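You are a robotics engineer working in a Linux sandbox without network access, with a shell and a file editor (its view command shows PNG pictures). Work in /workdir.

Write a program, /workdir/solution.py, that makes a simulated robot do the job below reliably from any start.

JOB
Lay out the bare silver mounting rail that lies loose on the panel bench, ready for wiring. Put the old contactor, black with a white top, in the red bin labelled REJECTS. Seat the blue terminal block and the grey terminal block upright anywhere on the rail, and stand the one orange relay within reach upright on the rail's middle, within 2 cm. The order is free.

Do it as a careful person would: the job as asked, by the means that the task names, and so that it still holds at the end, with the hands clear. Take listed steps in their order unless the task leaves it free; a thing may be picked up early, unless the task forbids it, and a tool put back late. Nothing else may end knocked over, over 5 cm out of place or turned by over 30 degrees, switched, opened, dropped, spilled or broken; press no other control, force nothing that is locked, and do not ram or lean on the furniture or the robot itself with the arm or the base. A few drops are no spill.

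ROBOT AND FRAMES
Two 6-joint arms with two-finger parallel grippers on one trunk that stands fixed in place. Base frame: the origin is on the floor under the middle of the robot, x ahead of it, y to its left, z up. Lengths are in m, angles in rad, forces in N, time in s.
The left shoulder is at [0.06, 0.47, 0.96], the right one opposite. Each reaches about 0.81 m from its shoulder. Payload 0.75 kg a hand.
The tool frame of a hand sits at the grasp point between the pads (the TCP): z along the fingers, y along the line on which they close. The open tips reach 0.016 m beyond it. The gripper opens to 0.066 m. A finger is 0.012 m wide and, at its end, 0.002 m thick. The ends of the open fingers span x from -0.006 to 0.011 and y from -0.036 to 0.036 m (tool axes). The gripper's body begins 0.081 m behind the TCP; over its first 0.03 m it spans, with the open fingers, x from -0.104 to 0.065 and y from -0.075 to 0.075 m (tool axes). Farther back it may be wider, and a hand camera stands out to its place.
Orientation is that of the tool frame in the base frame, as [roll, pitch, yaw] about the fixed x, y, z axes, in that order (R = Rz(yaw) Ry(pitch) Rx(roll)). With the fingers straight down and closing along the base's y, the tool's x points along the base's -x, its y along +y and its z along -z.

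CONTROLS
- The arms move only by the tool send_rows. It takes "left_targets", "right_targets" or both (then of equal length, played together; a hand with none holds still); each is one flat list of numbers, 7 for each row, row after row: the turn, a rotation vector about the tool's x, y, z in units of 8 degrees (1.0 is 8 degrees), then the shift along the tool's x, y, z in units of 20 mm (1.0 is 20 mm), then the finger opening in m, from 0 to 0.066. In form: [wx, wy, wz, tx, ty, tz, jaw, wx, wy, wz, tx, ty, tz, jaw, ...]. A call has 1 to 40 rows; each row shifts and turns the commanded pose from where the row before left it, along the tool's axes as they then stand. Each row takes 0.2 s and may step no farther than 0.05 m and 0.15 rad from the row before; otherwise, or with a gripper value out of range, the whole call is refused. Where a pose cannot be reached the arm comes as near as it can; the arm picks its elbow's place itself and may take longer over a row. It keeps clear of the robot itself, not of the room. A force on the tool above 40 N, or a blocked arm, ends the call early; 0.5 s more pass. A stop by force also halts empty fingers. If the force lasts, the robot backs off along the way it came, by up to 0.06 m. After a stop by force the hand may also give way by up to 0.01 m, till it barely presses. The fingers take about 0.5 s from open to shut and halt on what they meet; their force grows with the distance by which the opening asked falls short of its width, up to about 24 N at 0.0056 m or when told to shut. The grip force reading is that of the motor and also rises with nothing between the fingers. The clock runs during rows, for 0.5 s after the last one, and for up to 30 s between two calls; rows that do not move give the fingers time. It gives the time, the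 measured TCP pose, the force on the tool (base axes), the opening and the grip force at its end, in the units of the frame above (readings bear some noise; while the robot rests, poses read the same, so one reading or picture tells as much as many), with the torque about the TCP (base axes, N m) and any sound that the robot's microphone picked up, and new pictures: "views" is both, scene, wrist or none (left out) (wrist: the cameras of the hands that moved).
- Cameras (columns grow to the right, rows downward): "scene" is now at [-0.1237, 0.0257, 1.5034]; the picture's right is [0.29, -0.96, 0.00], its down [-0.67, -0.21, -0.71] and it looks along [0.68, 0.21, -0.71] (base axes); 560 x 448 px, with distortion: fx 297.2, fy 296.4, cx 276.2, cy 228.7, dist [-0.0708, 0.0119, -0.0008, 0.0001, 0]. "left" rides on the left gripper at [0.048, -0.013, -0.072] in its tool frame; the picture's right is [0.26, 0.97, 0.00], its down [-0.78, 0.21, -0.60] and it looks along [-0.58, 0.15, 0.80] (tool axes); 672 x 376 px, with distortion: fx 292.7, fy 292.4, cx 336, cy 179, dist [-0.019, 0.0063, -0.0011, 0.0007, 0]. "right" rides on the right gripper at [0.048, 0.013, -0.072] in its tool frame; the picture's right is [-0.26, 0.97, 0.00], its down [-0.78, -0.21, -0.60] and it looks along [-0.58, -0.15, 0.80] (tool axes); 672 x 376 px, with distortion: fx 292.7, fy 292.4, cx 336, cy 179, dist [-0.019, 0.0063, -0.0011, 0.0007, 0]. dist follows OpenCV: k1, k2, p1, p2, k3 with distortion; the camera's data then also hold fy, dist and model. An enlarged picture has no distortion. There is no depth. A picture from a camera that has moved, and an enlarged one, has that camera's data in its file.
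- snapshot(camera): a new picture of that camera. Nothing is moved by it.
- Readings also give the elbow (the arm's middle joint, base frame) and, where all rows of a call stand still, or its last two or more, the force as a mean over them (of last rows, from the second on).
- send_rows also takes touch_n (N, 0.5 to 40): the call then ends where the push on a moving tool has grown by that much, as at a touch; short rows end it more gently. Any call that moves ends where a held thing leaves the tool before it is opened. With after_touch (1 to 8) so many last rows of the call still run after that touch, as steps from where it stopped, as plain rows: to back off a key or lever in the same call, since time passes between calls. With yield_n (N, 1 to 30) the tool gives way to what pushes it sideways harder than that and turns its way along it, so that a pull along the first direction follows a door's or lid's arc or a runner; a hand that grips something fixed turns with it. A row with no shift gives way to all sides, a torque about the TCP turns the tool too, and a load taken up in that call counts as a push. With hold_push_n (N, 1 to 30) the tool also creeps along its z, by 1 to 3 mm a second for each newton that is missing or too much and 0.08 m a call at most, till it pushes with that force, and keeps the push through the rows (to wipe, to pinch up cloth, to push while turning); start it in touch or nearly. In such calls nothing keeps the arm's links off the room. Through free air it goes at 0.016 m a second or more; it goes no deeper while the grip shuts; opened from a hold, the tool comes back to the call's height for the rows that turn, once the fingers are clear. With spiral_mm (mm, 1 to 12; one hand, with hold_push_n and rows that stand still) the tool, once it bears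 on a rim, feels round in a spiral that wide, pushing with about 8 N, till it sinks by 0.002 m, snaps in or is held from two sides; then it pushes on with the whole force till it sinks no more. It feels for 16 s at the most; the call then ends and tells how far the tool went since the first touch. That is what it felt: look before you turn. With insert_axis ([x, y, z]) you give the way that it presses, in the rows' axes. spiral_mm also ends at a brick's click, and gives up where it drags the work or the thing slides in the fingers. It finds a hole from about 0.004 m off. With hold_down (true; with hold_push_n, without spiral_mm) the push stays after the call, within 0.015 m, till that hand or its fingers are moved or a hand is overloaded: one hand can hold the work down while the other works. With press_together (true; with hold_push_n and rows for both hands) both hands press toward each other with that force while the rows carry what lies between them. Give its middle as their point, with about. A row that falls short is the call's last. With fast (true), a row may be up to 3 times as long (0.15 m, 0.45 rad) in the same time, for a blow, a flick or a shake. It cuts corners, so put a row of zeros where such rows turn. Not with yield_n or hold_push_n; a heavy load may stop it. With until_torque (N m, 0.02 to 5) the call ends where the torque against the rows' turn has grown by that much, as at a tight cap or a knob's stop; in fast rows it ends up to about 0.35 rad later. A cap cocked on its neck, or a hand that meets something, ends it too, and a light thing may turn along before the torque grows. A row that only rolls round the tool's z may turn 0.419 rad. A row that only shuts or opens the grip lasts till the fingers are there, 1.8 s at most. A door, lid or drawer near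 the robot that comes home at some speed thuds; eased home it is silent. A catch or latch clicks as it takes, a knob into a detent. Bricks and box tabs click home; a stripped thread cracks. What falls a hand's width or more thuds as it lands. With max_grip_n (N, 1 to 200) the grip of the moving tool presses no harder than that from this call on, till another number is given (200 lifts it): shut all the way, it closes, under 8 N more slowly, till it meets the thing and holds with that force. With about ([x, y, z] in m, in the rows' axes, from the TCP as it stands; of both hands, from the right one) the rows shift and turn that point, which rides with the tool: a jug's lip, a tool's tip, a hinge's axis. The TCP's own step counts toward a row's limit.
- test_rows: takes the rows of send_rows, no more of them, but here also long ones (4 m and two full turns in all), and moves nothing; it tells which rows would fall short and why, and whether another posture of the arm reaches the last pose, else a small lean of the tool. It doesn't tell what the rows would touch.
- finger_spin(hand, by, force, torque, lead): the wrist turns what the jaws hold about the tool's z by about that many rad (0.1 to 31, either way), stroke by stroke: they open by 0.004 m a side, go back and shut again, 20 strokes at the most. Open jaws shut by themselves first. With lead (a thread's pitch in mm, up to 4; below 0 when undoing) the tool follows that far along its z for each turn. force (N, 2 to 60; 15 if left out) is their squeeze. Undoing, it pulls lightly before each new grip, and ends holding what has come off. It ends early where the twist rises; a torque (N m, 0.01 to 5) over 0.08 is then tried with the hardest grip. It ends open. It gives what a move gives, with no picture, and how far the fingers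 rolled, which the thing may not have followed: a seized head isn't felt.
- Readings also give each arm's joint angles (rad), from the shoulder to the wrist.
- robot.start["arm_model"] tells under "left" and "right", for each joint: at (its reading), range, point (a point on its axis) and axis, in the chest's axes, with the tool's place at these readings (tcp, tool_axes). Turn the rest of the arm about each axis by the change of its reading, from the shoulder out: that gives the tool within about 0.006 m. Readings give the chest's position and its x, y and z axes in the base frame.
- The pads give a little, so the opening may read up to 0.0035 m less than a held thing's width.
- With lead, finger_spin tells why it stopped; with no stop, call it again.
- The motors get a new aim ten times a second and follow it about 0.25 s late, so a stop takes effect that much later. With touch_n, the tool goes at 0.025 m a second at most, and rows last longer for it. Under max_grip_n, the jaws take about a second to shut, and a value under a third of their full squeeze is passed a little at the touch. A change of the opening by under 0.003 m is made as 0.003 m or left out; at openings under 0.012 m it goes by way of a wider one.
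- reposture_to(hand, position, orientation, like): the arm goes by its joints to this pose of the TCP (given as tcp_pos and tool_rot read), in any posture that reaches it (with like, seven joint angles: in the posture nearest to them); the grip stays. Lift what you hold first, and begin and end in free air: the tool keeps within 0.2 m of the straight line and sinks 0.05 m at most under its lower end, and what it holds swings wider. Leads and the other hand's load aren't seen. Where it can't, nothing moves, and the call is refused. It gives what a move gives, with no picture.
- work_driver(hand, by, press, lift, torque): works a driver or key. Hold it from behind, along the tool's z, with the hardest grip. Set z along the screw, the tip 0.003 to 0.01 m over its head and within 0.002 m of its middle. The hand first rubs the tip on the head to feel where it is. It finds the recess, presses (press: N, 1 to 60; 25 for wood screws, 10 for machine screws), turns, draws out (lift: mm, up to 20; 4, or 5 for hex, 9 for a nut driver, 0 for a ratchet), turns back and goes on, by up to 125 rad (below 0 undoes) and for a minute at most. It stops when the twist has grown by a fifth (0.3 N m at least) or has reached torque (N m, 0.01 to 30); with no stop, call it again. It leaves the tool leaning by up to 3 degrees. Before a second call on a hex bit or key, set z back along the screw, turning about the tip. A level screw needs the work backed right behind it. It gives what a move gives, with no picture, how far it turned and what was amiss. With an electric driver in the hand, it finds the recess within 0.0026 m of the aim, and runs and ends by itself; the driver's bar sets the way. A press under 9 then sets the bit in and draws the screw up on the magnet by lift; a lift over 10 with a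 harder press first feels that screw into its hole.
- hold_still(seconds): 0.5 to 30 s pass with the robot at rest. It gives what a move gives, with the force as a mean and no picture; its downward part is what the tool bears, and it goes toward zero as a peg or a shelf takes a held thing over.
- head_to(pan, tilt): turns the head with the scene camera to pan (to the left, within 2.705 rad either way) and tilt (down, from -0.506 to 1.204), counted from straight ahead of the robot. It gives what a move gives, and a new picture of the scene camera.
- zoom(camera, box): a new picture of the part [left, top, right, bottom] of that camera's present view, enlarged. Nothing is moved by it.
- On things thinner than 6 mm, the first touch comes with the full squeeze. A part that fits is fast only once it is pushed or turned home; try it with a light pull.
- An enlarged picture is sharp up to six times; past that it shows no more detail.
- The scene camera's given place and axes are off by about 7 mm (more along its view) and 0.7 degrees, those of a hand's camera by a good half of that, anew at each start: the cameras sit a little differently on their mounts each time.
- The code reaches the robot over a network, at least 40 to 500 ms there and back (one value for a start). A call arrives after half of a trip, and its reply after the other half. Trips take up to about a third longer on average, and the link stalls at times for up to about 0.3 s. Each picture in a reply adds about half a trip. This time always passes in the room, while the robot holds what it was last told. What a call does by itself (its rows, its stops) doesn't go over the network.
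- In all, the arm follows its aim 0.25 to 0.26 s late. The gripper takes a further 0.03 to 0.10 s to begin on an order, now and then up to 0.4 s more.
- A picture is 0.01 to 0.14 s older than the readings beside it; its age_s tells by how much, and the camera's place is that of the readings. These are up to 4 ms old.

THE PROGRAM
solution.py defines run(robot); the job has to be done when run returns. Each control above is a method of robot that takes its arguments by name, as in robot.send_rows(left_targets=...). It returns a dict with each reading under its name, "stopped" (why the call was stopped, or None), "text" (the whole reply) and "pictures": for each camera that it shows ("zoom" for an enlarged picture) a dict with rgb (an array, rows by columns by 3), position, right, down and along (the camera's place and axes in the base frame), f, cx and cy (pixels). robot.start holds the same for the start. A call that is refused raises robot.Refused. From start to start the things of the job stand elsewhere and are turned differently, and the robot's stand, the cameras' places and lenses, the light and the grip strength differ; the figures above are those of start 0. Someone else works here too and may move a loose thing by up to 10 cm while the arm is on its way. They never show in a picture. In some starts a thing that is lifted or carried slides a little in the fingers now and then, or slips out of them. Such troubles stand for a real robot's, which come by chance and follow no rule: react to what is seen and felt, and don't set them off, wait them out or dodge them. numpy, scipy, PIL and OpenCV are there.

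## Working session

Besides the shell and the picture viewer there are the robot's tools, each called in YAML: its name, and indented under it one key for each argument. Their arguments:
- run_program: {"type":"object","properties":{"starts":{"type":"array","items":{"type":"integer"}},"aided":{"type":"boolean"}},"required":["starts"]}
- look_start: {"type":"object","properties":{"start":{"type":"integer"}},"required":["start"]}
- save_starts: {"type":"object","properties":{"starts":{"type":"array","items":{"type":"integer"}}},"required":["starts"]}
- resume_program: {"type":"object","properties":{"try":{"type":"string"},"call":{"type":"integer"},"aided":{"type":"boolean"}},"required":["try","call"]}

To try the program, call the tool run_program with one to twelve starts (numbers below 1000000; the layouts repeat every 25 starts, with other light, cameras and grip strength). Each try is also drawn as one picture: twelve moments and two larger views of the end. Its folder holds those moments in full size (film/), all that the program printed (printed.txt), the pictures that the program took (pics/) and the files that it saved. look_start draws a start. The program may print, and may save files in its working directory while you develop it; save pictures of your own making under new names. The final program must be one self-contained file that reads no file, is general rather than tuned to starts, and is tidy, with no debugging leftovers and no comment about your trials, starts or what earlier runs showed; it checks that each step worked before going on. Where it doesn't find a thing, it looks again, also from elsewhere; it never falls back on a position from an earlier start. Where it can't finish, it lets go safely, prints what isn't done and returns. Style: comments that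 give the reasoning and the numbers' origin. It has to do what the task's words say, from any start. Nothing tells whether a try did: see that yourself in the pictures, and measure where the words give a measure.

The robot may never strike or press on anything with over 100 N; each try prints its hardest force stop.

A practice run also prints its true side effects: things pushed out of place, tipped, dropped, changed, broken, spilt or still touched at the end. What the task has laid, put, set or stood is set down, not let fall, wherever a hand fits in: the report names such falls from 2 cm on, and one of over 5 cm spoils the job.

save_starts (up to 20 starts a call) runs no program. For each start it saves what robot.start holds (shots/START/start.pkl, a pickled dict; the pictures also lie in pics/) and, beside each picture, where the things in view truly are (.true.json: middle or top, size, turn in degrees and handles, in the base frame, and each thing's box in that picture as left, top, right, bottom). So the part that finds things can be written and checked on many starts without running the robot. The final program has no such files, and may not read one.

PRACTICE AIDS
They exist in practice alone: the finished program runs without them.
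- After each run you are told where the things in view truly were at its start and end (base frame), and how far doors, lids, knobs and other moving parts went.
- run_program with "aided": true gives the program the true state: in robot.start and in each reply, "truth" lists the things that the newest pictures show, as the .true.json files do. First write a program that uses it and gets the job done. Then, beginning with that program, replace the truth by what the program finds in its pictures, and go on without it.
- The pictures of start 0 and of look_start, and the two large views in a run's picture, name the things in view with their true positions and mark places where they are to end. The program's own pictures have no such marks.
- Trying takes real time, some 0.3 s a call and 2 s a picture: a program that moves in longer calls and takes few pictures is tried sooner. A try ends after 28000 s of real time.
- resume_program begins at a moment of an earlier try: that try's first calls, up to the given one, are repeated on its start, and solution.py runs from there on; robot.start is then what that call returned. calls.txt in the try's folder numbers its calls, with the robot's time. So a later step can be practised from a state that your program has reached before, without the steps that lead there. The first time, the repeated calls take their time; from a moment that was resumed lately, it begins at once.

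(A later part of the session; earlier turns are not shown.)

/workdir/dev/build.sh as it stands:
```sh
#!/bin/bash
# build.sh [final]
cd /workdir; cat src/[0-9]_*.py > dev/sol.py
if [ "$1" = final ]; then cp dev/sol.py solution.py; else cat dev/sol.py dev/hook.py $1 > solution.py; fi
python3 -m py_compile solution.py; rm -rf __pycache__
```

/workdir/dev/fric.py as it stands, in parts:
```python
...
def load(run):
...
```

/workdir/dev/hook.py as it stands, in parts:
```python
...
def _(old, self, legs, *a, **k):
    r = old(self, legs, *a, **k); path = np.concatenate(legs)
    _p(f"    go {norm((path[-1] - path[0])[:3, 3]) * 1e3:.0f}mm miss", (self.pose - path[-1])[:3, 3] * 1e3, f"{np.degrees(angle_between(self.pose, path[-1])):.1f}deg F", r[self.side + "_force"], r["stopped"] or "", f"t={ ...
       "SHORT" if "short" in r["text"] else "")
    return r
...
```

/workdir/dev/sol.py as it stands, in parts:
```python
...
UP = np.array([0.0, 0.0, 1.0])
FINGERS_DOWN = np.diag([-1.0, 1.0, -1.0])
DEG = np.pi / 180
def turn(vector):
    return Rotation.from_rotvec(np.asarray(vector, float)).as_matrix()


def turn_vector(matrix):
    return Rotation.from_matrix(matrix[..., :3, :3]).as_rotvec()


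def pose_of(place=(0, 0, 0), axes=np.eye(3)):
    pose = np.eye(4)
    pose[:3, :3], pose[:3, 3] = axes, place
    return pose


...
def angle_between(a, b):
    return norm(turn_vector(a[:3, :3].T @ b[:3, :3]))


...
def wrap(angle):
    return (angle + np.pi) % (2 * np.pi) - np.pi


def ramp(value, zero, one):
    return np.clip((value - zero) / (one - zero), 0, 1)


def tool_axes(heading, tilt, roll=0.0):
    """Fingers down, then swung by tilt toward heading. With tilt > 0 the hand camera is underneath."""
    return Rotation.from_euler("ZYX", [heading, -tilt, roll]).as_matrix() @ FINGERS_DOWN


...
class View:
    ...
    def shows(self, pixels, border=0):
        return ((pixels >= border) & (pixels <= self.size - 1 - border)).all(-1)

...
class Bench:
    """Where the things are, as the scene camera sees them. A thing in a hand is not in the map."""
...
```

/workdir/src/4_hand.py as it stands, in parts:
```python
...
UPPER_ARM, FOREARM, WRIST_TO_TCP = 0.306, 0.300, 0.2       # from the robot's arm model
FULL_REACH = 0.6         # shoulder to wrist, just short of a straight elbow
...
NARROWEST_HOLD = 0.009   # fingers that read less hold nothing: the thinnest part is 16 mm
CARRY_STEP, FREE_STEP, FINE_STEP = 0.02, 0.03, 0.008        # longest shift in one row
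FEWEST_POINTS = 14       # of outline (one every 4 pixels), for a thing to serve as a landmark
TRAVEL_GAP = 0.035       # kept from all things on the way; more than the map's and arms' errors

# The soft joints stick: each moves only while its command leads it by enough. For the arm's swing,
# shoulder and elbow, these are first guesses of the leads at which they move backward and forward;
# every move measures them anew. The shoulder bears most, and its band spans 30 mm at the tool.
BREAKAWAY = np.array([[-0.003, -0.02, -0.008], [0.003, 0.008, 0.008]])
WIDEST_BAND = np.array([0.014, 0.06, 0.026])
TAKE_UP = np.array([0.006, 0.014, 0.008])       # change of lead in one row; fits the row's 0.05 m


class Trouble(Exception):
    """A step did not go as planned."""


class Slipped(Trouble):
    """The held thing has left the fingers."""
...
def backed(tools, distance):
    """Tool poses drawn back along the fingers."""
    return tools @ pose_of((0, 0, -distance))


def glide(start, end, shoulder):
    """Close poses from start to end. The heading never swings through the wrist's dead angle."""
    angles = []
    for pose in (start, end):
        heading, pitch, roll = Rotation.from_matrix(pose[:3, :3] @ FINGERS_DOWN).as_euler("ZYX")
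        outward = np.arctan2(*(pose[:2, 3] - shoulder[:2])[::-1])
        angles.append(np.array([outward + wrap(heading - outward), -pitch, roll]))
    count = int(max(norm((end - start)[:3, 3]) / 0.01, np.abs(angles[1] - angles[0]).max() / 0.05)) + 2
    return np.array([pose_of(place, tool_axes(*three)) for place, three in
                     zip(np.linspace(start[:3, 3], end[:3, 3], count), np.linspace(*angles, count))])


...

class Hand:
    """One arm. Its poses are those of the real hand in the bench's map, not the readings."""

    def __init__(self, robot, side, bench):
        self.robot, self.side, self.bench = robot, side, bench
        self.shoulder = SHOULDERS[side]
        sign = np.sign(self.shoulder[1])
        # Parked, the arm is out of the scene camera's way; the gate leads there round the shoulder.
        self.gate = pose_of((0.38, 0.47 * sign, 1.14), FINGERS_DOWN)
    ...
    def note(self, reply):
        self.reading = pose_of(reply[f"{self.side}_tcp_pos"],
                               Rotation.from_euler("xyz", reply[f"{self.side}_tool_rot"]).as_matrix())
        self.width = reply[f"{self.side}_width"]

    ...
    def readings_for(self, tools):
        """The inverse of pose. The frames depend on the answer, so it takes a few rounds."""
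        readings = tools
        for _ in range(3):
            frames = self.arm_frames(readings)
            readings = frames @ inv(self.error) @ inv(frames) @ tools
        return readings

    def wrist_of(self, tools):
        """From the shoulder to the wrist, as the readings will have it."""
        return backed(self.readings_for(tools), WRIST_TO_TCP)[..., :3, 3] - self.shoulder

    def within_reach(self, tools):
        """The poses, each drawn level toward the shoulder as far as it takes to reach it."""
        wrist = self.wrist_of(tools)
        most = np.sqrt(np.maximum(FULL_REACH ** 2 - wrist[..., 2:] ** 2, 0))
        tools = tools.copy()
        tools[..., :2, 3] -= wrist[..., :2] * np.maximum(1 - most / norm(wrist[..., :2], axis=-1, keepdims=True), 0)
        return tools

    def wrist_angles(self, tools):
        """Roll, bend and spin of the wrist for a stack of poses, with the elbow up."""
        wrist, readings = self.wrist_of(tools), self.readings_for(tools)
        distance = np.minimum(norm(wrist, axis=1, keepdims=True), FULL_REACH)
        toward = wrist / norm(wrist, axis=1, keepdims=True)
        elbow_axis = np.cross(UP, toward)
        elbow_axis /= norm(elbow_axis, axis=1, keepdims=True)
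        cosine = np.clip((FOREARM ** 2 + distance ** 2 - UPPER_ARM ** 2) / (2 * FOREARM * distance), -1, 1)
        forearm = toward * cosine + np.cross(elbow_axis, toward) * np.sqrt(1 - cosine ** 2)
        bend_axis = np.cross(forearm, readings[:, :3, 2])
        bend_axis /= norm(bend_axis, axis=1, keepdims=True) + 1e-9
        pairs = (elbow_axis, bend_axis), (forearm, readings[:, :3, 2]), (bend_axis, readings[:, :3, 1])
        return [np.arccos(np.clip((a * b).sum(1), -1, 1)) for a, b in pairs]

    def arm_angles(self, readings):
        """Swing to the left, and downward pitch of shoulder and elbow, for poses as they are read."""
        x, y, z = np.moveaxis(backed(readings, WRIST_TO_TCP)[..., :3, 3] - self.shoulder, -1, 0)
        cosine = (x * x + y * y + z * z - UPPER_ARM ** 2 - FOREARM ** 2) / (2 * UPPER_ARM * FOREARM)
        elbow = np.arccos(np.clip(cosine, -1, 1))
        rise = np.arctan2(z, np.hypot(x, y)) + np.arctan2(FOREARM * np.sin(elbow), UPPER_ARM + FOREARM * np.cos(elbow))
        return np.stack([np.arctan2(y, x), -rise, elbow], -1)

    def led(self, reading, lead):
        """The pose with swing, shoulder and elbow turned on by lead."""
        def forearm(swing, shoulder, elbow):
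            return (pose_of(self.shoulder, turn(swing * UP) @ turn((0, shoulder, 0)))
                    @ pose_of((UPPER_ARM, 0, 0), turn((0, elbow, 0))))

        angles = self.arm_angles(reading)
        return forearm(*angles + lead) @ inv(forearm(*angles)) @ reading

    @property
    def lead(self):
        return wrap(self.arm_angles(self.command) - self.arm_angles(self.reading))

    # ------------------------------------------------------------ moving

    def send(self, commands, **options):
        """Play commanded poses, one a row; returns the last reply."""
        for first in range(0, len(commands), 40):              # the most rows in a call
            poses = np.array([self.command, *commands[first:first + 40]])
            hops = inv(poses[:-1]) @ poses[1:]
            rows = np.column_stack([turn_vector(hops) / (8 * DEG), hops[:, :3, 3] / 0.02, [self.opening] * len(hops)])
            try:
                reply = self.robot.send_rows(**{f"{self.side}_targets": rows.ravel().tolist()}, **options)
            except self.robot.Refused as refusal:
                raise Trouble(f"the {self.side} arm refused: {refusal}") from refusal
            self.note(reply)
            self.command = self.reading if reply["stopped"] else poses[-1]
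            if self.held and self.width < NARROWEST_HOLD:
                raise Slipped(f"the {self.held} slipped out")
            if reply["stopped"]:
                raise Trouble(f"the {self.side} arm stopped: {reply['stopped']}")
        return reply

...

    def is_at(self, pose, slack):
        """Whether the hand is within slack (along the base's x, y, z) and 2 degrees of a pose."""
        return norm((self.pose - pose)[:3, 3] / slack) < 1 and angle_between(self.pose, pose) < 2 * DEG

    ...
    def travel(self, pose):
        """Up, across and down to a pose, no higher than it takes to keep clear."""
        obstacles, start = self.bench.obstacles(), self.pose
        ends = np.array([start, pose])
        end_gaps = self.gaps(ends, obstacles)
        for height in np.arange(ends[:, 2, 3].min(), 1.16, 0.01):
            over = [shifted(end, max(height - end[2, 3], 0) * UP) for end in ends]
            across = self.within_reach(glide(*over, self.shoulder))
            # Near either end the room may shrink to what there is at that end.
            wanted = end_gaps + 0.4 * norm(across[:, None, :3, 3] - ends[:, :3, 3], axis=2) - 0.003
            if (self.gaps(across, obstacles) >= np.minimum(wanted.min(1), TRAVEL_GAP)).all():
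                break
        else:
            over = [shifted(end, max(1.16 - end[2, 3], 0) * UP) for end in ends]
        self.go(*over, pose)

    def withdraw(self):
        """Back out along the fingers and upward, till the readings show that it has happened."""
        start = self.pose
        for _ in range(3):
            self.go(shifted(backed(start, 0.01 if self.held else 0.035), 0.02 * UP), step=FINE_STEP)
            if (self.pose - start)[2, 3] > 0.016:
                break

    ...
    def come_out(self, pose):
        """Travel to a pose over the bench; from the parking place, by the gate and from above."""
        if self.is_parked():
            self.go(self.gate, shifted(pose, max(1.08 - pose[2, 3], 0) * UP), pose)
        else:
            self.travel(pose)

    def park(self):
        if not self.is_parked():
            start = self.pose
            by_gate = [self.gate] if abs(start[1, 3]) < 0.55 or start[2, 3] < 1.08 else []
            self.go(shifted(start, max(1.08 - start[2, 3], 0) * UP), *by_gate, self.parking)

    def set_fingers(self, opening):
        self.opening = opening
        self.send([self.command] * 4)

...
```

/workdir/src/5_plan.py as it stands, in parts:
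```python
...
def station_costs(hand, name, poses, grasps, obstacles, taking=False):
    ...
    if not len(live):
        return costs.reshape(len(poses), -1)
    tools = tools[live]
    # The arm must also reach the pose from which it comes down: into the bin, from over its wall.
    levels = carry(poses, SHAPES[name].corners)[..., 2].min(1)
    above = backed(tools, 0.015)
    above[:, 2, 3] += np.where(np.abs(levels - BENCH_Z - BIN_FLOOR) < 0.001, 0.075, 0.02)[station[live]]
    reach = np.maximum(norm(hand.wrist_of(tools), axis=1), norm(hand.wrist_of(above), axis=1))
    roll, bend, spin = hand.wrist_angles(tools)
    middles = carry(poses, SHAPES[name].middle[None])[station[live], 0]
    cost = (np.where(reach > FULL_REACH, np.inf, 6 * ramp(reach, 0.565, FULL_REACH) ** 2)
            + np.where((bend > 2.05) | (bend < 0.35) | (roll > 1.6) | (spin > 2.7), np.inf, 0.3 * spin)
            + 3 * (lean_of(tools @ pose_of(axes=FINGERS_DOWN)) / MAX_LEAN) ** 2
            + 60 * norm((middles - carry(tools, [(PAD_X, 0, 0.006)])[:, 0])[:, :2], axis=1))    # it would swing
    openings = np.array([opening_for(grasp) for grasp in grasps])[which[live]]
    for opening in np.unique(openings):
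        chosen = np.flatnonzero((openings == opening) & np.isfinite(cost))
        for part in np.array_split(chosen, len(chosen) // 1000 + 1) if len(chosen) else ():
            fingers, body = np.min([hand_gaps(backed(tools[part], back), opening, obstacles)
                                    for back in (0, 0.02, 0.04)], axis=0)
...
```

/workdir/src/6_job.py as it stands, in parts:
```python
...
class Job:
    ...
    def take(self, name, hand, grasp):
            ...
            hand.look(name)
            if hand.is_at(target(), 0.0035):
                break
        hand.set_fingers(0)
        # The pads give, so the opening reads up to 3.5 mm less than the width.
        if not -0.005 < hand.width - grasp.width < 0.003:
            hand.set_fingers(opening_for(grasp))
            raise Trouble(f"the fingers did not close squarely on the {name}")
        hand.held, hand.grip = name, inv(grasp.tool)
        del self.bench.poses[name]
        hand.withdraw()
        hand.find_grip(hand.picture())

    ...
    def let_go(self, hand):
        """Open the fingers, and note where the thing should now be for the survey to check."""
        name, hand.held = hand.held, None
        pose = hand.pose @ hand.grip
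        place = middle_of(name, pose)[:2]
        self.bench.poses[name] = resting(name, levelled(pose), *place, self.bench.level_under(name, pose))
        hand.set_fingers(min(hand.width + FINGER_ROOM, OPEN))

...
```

```bash
cd /workdir; cp -r src /workdir/dev/src_v012; python3 - <<'E'
s=open('src/4_hand.py').read()
a=s.index('# The soft joints stick'); b=s.index('class Trouble')
s=s[:a]+'''# The soft joints stick: each moves only while its command leads it by enough. For the arm's swing,
# shoulder and elbow, these are first guesses of the leads at which they move backward and forward;
# every move measures them anew. The shoulder bears most, and its band spans 30 mm at the tool.
BREAKAWAY = np.array([[-0.003, -0.028, -0.008], [0.003, 0.01, 0.008]])
WIDEST_BAND = np.array([0.014, 0.07, 0.026])
MOST_LEAD = np.array([0.04, 0.11, 0.05])
TAKE_UP = np.array([0.006, 0.014, 0.008])       # change of lead in one row; fits the row's 0.05 m
SAG = {"contactor": np.array([0, 0.018, 0.007])}            # under its 4 N; the other parts weigh little
STRETCHED = 1.05         # elbow angle (wrist 0.525 m out) below which friction alone may read over 30 N


'''+s[b:]
a=s.index('def glide('); b=s.index('class Hand:')
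s=s[:a]+'''def along(path, places):
    """Poses at fractional indices of a path."""
    index = np.minimum(places.astype(int), len(path) - 2)
    hops, shares = inv(path[index]) @ path[index + 1], (places - index)[:, None]
    hops[:, :3, :3], hops[:, :3, 3] = turn(shares * turn_vector(hops)), shares * hops[:, :3, 3]
    return path[index] @ hops


def spread(lengths, shares):
    """The fractional indices at which a path with hops of these lengths has run these shares."""
    marks = np.concatenate([[0], np.cumsum(lengths + 1e-9)])
    return np.interp(shares * marks[-1], marks, np.arange(len(marks)))


def paced(path, step):
    """Poses a row apart along a path, from its start on, setting off and arriving gently."""
    hops = inv(path[:-1]) @ path[1:]
    # A turn of 0.11 rad counts as one step, which keeps within the 0.15 rad allowed.
    lengths = np.maximum(norm(hops[:, :3, 3], axis=1) / step, norm(turn_vector(hops), axis=1) / 0.11)
    count = int(lengths.sum()) + 3
    speeds = np.minimum(np.minimum(np.arange(count + 1), count + 1 - np.arange(count + 1)) / 3, 1)
    return along(path, spread(lengths, np.cumsum(speeds) / speeds.sum()))


'''+s[b:]
a=s.index('    def wrist_angles'); b=s.index('    def is_at(')
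s=s[:a]+'''    def arm_angles(self, readings):
        """Swing to the left, and downward pitch of shoulder and elbow, for poses as they are read."""
        x, y, z = np.moveaxis(backed(readings, WRIST_TO_TCP)[..., :3, 3] - self.shoulder, -1, 0)
        cosine = (x * x + y * y + z * z - UPPER_ARM ** 2 - FOREARM ** 2) / (2 * UPPER_ARM * FOREARM)
        elbow = np.arccos(np.clip(cosine, -1, 1))
        rise = np.arctan2(z, np.hypot(x, y)) + np.arctan2(FOREARM * np.sin(elbow), UPPER_ARM + FOREARM * np.cos(elbow))
        return np.stack([np.arctan2(y, x), -rise, elbow], -1)

    def forearm(self, swing, shoulder, elbow):
        """The frame at the wrist whose x lies along the forearm."""
        return (pose_of(self.shoulder, turn(swing * UP) @ turn((0, shoulder, 0)))
                @ pose_of((UPPER_ARM, 0, 0), turn((0, elbow, 0))) @ pose_of((FOREARM, 0, 0)))

    def wrist_angles(self, tools):
        """Roll, bend and spin of the wrist for a stack of poses."""
        readings = self.readings_for(tools)
        swing, shoulder, elbow = self.arm_angles(readings).T
        forearms = Rotation.from_euler("ZY", np.column_stack([swing, shoulder + elbow]))
        return (forearms.inv() * Rotation.from_matrix(readings[:, :3, :3] @ turn((0, -np.pi / 2, 0)))).as_euler("XYX").T

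    def wrist_allows(self, tools):
        """Whether each pose is short of the joints' ends (3.05 and 2.2 rad) and of a straight wrist."""
        roll, bend, spin = np.abs(self.wrist_angles(tools))
        return (roll < 2.2) & (bend > 0.2) & (bend < 2.13) & (spin < 2.9)

    def glide(self, start, end):
        """Close poses from start to end, within reach and never through the wrist's dead angle.

        Where the wrist cannot swing the leaning hand round, the fingers point more nearly down midway.
        """
        ends = np.array([start, end])
        angles = Rotation.from_matrix(ends[:, :3, :3] @ FINGERS_DOWN).as_euler("ZYX") * (1, -1, 1)
        about = self.arm_angles(ends)[:, 0] - self.wrist_angles(ends)[2]
        angles[:, 0] = about + wrap(angles[:, 0] - about)
        count = int(max(norm((end - start)[:3, 3]) / 0.01, np.abs(angles[1] - angles[0]).max() / 0.05)) + 2
        midway = np.minimum(3 * (0.5 - np.abs(np.linspace(-0.5, 0.5, count))), 1)
        paths = []
        for easing in (0, 0.5, 1):
            eased = np.linspace(*angles, count) * (1 - easing * midway[:, None] * (0, 1, 1))
            paths.append(self.within_reach(np.array([pose_of(place, tool_axes(*three)) for place, three in
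                                                     zip(np.linspace(*ends[:, :3, 3], count), eased)])))
            if self.wrist_allows(paths[-1]).all() or not self.wrist_allows(ends).all():
                break
        return paths[-1]

    def stairs(self, path, rise):
        """Split a path of readings into legs that the stretched arm can follow.

        When shoulder and elbow move in opposite senses, their friction adds up in the force reading,
        and a nearly straight arm magnifies it past the 40 N at which moves stop. So there they take
        turns, the one that lifts going first: the hand strays upward only, by rise at the most.
        """
        angles = self.arm_angles(path)
        _, shoulder, elbow = np.diff(angles, axis=0).T
        stretched = np.flatnonzero(np.minimum(angles[:-1, 2], angles[1:, 2]) < STRETCHED)
        if np.abs(elbow * (shoulder * elbow < 0))[stretched].sum() < 0.005:
            return [path]
        first, last = stretched[0], stretched[-1] + 1
        lifts = (FOREARM * np.maximum(np.abs(elbow), 2 * np.abs(shoulder)))[first:last]
        count, half = int(lifts.sum() / rise) + 1, max(last - first, 4)
        legs = [path[:first + 1]]
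        for stair in range(count):
            piece = along(path, first + spread(lifts, np.linspace(stair, stair + 1, 2 * half + 1) / count))
            angles = self.arm_angles(piece)
            change = angles[-1, 1:] - angles[0, 1:]
            angles[:, 1:] = angles[0, 1:] + change * np.clip(np.linspace(0, 2, len(piece))[:, None] - (change > 0), 0, 1)
            piece[:, :3, 3] = [self.forearm(*three)[:3, 3] for three in angles] + WRIST_TO_TCP * piece[:, :3, 2]
            legs += [piece[:half + 1], piece[half:]]
        return [leg for leg in legs + [path[last:]] if len(leg) > 1]

    def led(self, reading, lead):
        """The pose with swing, shoulder and elbow turned on by lead."""
        angles = self.arm_angles(reading)
        return self.forearm(*angles + lead) @ inv(self.forearm(*angles)) @ reading

    @property
    def lead(self):
        return wrap(self.arm_angles(self.command) - self.arm_angles(self.reading))

    # ------------------------------------------------------------ moving

    def send(self, commands, **options):
        """Play commanded poses, one a row; returns the last reply."""
        for first in range(0, len(commands), 40):              # the most rows in a call
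            poses = np.array([self.command, *commands[first:first + 40]])
            hops = inv(poses[:-1]) @ poses[1:]
            rows = np.column_stack([turn_vector(hops) / (8 * DEG), hops[:, :3, 3] / 0.02, [self.opening] * len(hops)])
            try:
                reply = self.robot.send_rows(**{f"{self.side}_targets": rows.ravel().tolist()}, **options)
            except self.robot.Refused as refusal:
                raise Trouble(f"the {self.side} arm refused a move ({refusal})") from refusal
            self.note(reply)
            # A row out of reach ends the call too. The joints' give accounts for 0.07 m at the most.
            cut_short = (reply["stopped"] or "out of reach" in reply["text"]
                         or norm((poses[-1] - self.reading)[:3, 3]) > 0.09)
            self.command = self.reading if cut_short else poses[-1]
            if self.held and self.width < NARROWEST_HOLD:
                raise Slipped(f"the {self.held} slipped out")
            if cut_short:
                raise Trouble(f"the {self.side} arm stopped short ({reply['stopped'] or 'out of reach'})")
        return reply

    def follow(self, legs, step, touching=False):
        """Go along legs of close readings, leading each joint by what it takes to move it its way."""
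        lead = wanted = self.lead
        wrist_lead = inv(self.led(self.reading, lead)) @ self.command       # small, and simply kept
        commands, joints = [], np.arange(3)
        last_ways, turned_at = np.zeros(3), np.full(3, np.inf)
        for leg in legs:
            poses = paced(leg, step)
            angles = self.arm_angles(poses)
            for index, pose in enumerate(poses):
                ahead = angles[index:] - angles[index]
                ahead[np.abs(ahead) < 0.0015] = 0              # under a millimetre is no reason to reverse
                ways = np.sign(ahead[(ahead != 0).argmax(0), joints])
                wanted = np.where(ways, self.breakaway[(ways > 0).astype(int), joints], wanted)
                if angles[index, 2] < STRETCHED and ways[1] != ways[2] and (len(legs) > 1 or ways[1] * ways[2]):
                    # The joint that waits rests in the middle of its band, where no friction shows.
                    idle = 2 if abs(ahead[:, 1]).max() > abs(ahead[:, 2]).max() else 1
                    ways[idle], wanted[idle] = 0, self.breakaway[:, idle].mean()
                turned_at = np.where(ways * last_ways < 0, angles[index], turned_at)
                last_ways = np.where(ways, ways, last_ways)
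                while True:
                    lead = lead + np.clip(wanted - lead, -TAKE_UP, TAKE_UP)
                    commands.append(self.led(pose, lead) @ wrist_lead)
                    # At a leg's ends the hand waits for the whole take-up.
                    if 0 < index < len(poses) - 1 or np.allclose(lead, wanted):
                        break
        reply = self.send(commands)
        if not touching:
            self.learn(last_ways, self.lead - lead, np.abs(angles[-1] - turned_at))
        return reply

    def learn(self, ways, misses, runs):
        """Correct the breakaway leads by what each joint missed its last run by."""
        # After a short last run, a joint may be ahead merely because it trailed in the run before.
        for joint in np.flatnonzero((ways != 0) & (ways * misses > -runs)):
            edges, way = self.breakaway[:, joint], int(ways[joint] > 0)
            edges[way] += misses[joint]
            edges[1 - way] = edges[way] - ways[joint] * np.clip(edges[1] - edges[0], 0, WIDEST_BAND[joint])
        self.breakaway = np.clip(self.breakaway, -MOST_LEAD, MOST_LEAD)

    def go(self, *poses, step=None, touching=False):
        step = step or (CARRY_STEP if self.held else FREE_STEP)
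        stops = [self.pose, *poses]
        paths = [self.readings_for(self.glide(a, b)) for a, b in zip(stops, stops[1:])
                 if a is stops[0] or not np.allclose(a, b)]
        paths[0][0] = self.reading
        return self.follow([leg for path in paths for leg in self.stairs(path, 1.5 * step)], step, touching)

'''+s[b:]
s=s.replace(" and (len(legs) > 1 or ways[1] * ways[2]):",":")
s=s.replace("across = self.within_reach(glide(*over, self.shoulder))","across = self.glide(*over)")
s=s.replace('''    def set_fingers(self, opening):''','''    def hold(self, name, grip=None):
        """Note what is in the fingers from now on (None for nothing)."""
        self.breakaway = self.breakaway + SAG.get(self.held, 0) - SAG.get(name, 0)
        self.held, self.grip = name, grip

    def set_fingers(self, opening):''')
open('src/4_hand.py','w').write(s)

s=open('src/5_plan.py').read()
s=s.replace('''    roll, bend, spin = hand.wrist_angles(tools)
''','''    roll, bend, spin = np.abs(hand.wrist_angles(tools))
    high = tools.copy()
    high[:, 2, 3] = HIGH
    awkward = (bend < 0.35) | (roll > 1.6) | (spin > 2.7) | ~hand.wrist_allows(hand.within_reach(high))
''').replace('''np.inf, 6 * ramp(reach, 0.565, FULL_REACH) ** 2)
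            + np.where((bend > 2.05) | (bend < 0.35) | (roll > 1.6) | (spin > 2.7), np.inf, 0.3 * spin)''','''np.inf, 9 * ramp(reach, 0.53, FULL_REACH) ** 2)
            + np.where(awkward, np.inf, 0.5 * spin)''')
open('src/5_plan.py','w').write(s)
s=open('src/4_hand.py').read()
s=s.replace("1.08","HIGH").replace('''FEWEST_POINTS =''','''HIGH = 1.08              # at this height the hand passes over everything, however it leans
FEWEST_POINTS =''')
open('src/4_hand.py','w').write(s)

s=open('src/6_job.py').read()
s=s.replace("hand.held, hand.grip = name, inv(grasp.tool)","hand.hold(name, inv(grasp.tool))")
s=s.replace('''        name, hand.held = hand.held, None
        pose = hand.pose @ hand.grip
''','''        name, pose = hand.held, hand.pose @ hand.grip
        hand.hold(None)
''')
open('src/6_job.py','w').write(s)
s=open('dev/hook.py').read()
s=s.replace("(self.pose - path[-1])","(self.reading - path[-1])").replace("angle_between(self.pose, path[-1])","angle_between(self.reading, path[-1])").replace('''F", r[self.side + "_force"], r["stopped"] or "",''','''d{norm(self.wrist_of(self.pose)) * 1e3:.0f} legs {len(legs)} F{norm(r[self.side + '_force']):.0f}",''')
open('dev/hook.py','w').write(s)
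E
cd dev; ./build.sh; export OMP_NUM_THREADS=1; cat > t5.py <<'E'
# ideal robot: checks rows' limits and that the code runs
from util import *
st0=pickle.load(open(sorted(glob.glob('../shots/*/start.pkl'))[0],'rb'))
class R:
    start=st0; Refused=ValueError; T={}; log=[]
    def send_rows(**k):
        h='left' if 'left_targets' in k else 'right'
        rows=np.reshape(k[h+'_targets'],(-1,7)); print(len(rows),(norm(rows[:,3:6],axis=1).max()*20).round(1),(norm(rows[:,:3],axis=1).max()*8*DEG).round(3),end=' | ')
        for row in rows: R.T[h]=R.T[h]@pose_of(row[3:6]*.02,turn(row[:3]*8*DEG)); R.log.append(R.T[h])
        return {h+'_tcp_pos':R.T[h][:3,3],h+'_tool_rot':Rotation.from_matrix(R.T[h][:3,:3]).as_euler('xyz'),h+'_width':0.066,'stopped':None,'text':''}
b=Bench(R); h=Hand(R,'left',b); R.T['left']=h.reading
print(h.wrist_angles(h.reading[None]).T*1e3,st0['left_joint angles'])
T=pose_of((0.6,0.47,0.95),tool_axes(0.5,0)); print(h.wrist_angles(T[None]).T*1e3)
h.park(); print((h.pose-h.parking)[:3,3]*1e3)
h.error=pose_of((0.02,0.01,0),turn((0.05,0.03,0)))
T=pose_of((0.65,0.03,0.92),tool_axes(-0.6,0.8)); h.come_out(backed(T,0.03)); print((h.pose-T)[:3,3]*1e3); R.log=[]; h.breakaway=BREAKAWAY.copy(); h.go(T,step=FINE_STEP); print((h.pose-T)[:3,3]*1e3,norm(h.wrist_of(T)))
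a=h.arm_angles(np.array(R.log)); print(((a-a[0])*1e3).round().astype(int).T); h.withdraw()
T=pose_of((0.6,0.1,1.0),tool_axes(1.8,-0.8)); h.go(T); T=pose_of((0.6,0.3,1.0),tool_axes(-2.6,-0.8)); R.log=[]; h.go(T); print(h.wrist_angles(np.array(R.log))[:,::4])
E
python3 t5.py
```

```text
[[   -1.8  1910.3 -1040.9]] [1.042, 0.222, 0.0, 1.021, 0.003, 1.911, 1.04]
[[  -0.  1571.4 -500. ]]
40 13.7 0.022 | 28 29.7 0.095 | [ 0.3  2.9 -1. ]
40 29.5 0.097 | 40 14.9 0.018 | 40 13.3 0.018 | 30 18.4 0.018 | [-20.3  11.4  17.4]
40 13.5 0.022 | 36 13.7 0.022 | [-0.3  0.3 -7.2] 0.5764715929261686
[[   0    0    0    0    0    0    0    1    1    1    1    1    1    1    1    1    1    1    1    2    2    2    2    2    2    2    2    2    2    2    2    2    2
     2    2    3    3    3    3    3    3    3    3    3    3    3    3    3    3    3    4    4    4    4    4    4    4    4    4    4    4    4    4    4    4    4
     4    5    5    5    5    5    5    5    5    5]
 [   0    0    0    0   14   19   22   28   34   37   23   18   18   18   18   32   37   39   45   51   54   40   35   35   35   35   49   54   57   63   69   72   58
    53   53   53   53   67   72   75   81   87   90   76   71   71   71   71   85   90   93   99  105  108   94   89   89   89   89  103  108  110  116  122  125  111
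   106  106  106  106  120  125  128  134  140  143]
 [   0   -6  -17  -23  -15  -15  -15  -15  -15  -15  -23  -23  -29  -41  -47  -39  -39  -39  -39  -39  -39  -47  -47  -53  -65  -71  -63  -63  -63  -63  -63  -63  -71
   -71  -77  -89  -96  -88  -88  -88  -88  -88  -88  -96  -96 -102 -114 -120 -112 -112 -112 -112 -112 -112 -120 -120 -127 -139 -146 -138 -138 -138 -138 -138 -138 -146
  -146 -152 -165 -172 -164 -164 -164 -164 -164 -164]]
40 13.7 0.022 | 33 13.5 0.022 | 40 13.5 0.094 | 40 13.6 0.109 | 22 13.8 0.015 | 40 16.0 0.103 | 40 7.5 0.108 | 40 14.9 0.022 | 13 13.6 0.057 | [[-0.9 -0.8 -0.8 -0.8 -0.8 -0.8 -0.7 -0.8 -0.7 -0.7 -0.5 -0.5 -0.2 -0.1 -0.1 -0.1 -0.1 -0.1  0.1  0.3  0.4  0.4  0.4  0.4  0.4  0.5  0.5  0.5  0.5  0.6  0.6  0.6  0.7
   0.8]
 [ 1.   1.1  1.1  1.2  1.2  1.2  1.3  1.3  1.4  1.5  1.6  1.6  1.7  1.6  1.6  1.6  1.6  1.6  1.7  1.7  1.7  1.7  1.6  1.6  1.5  1.5  1.5  1.4  1.4  1.3  1.3  1.3  1.1
   1. ]
 [-1.9 -2.  -1.9 -1.9 -1.9 -1.8 -1.9 -1.9 -1.8 -1.8 -1.5 -1.4 -1.1 -0.7 -0.2  0.2  0.7  0.8  1.1  1.4  1.5  1.5  1.5  1.6  1.5  1.6  1.6  1.6  1.7  1.6  1.7  1.7  1.6
   1.6]]
```

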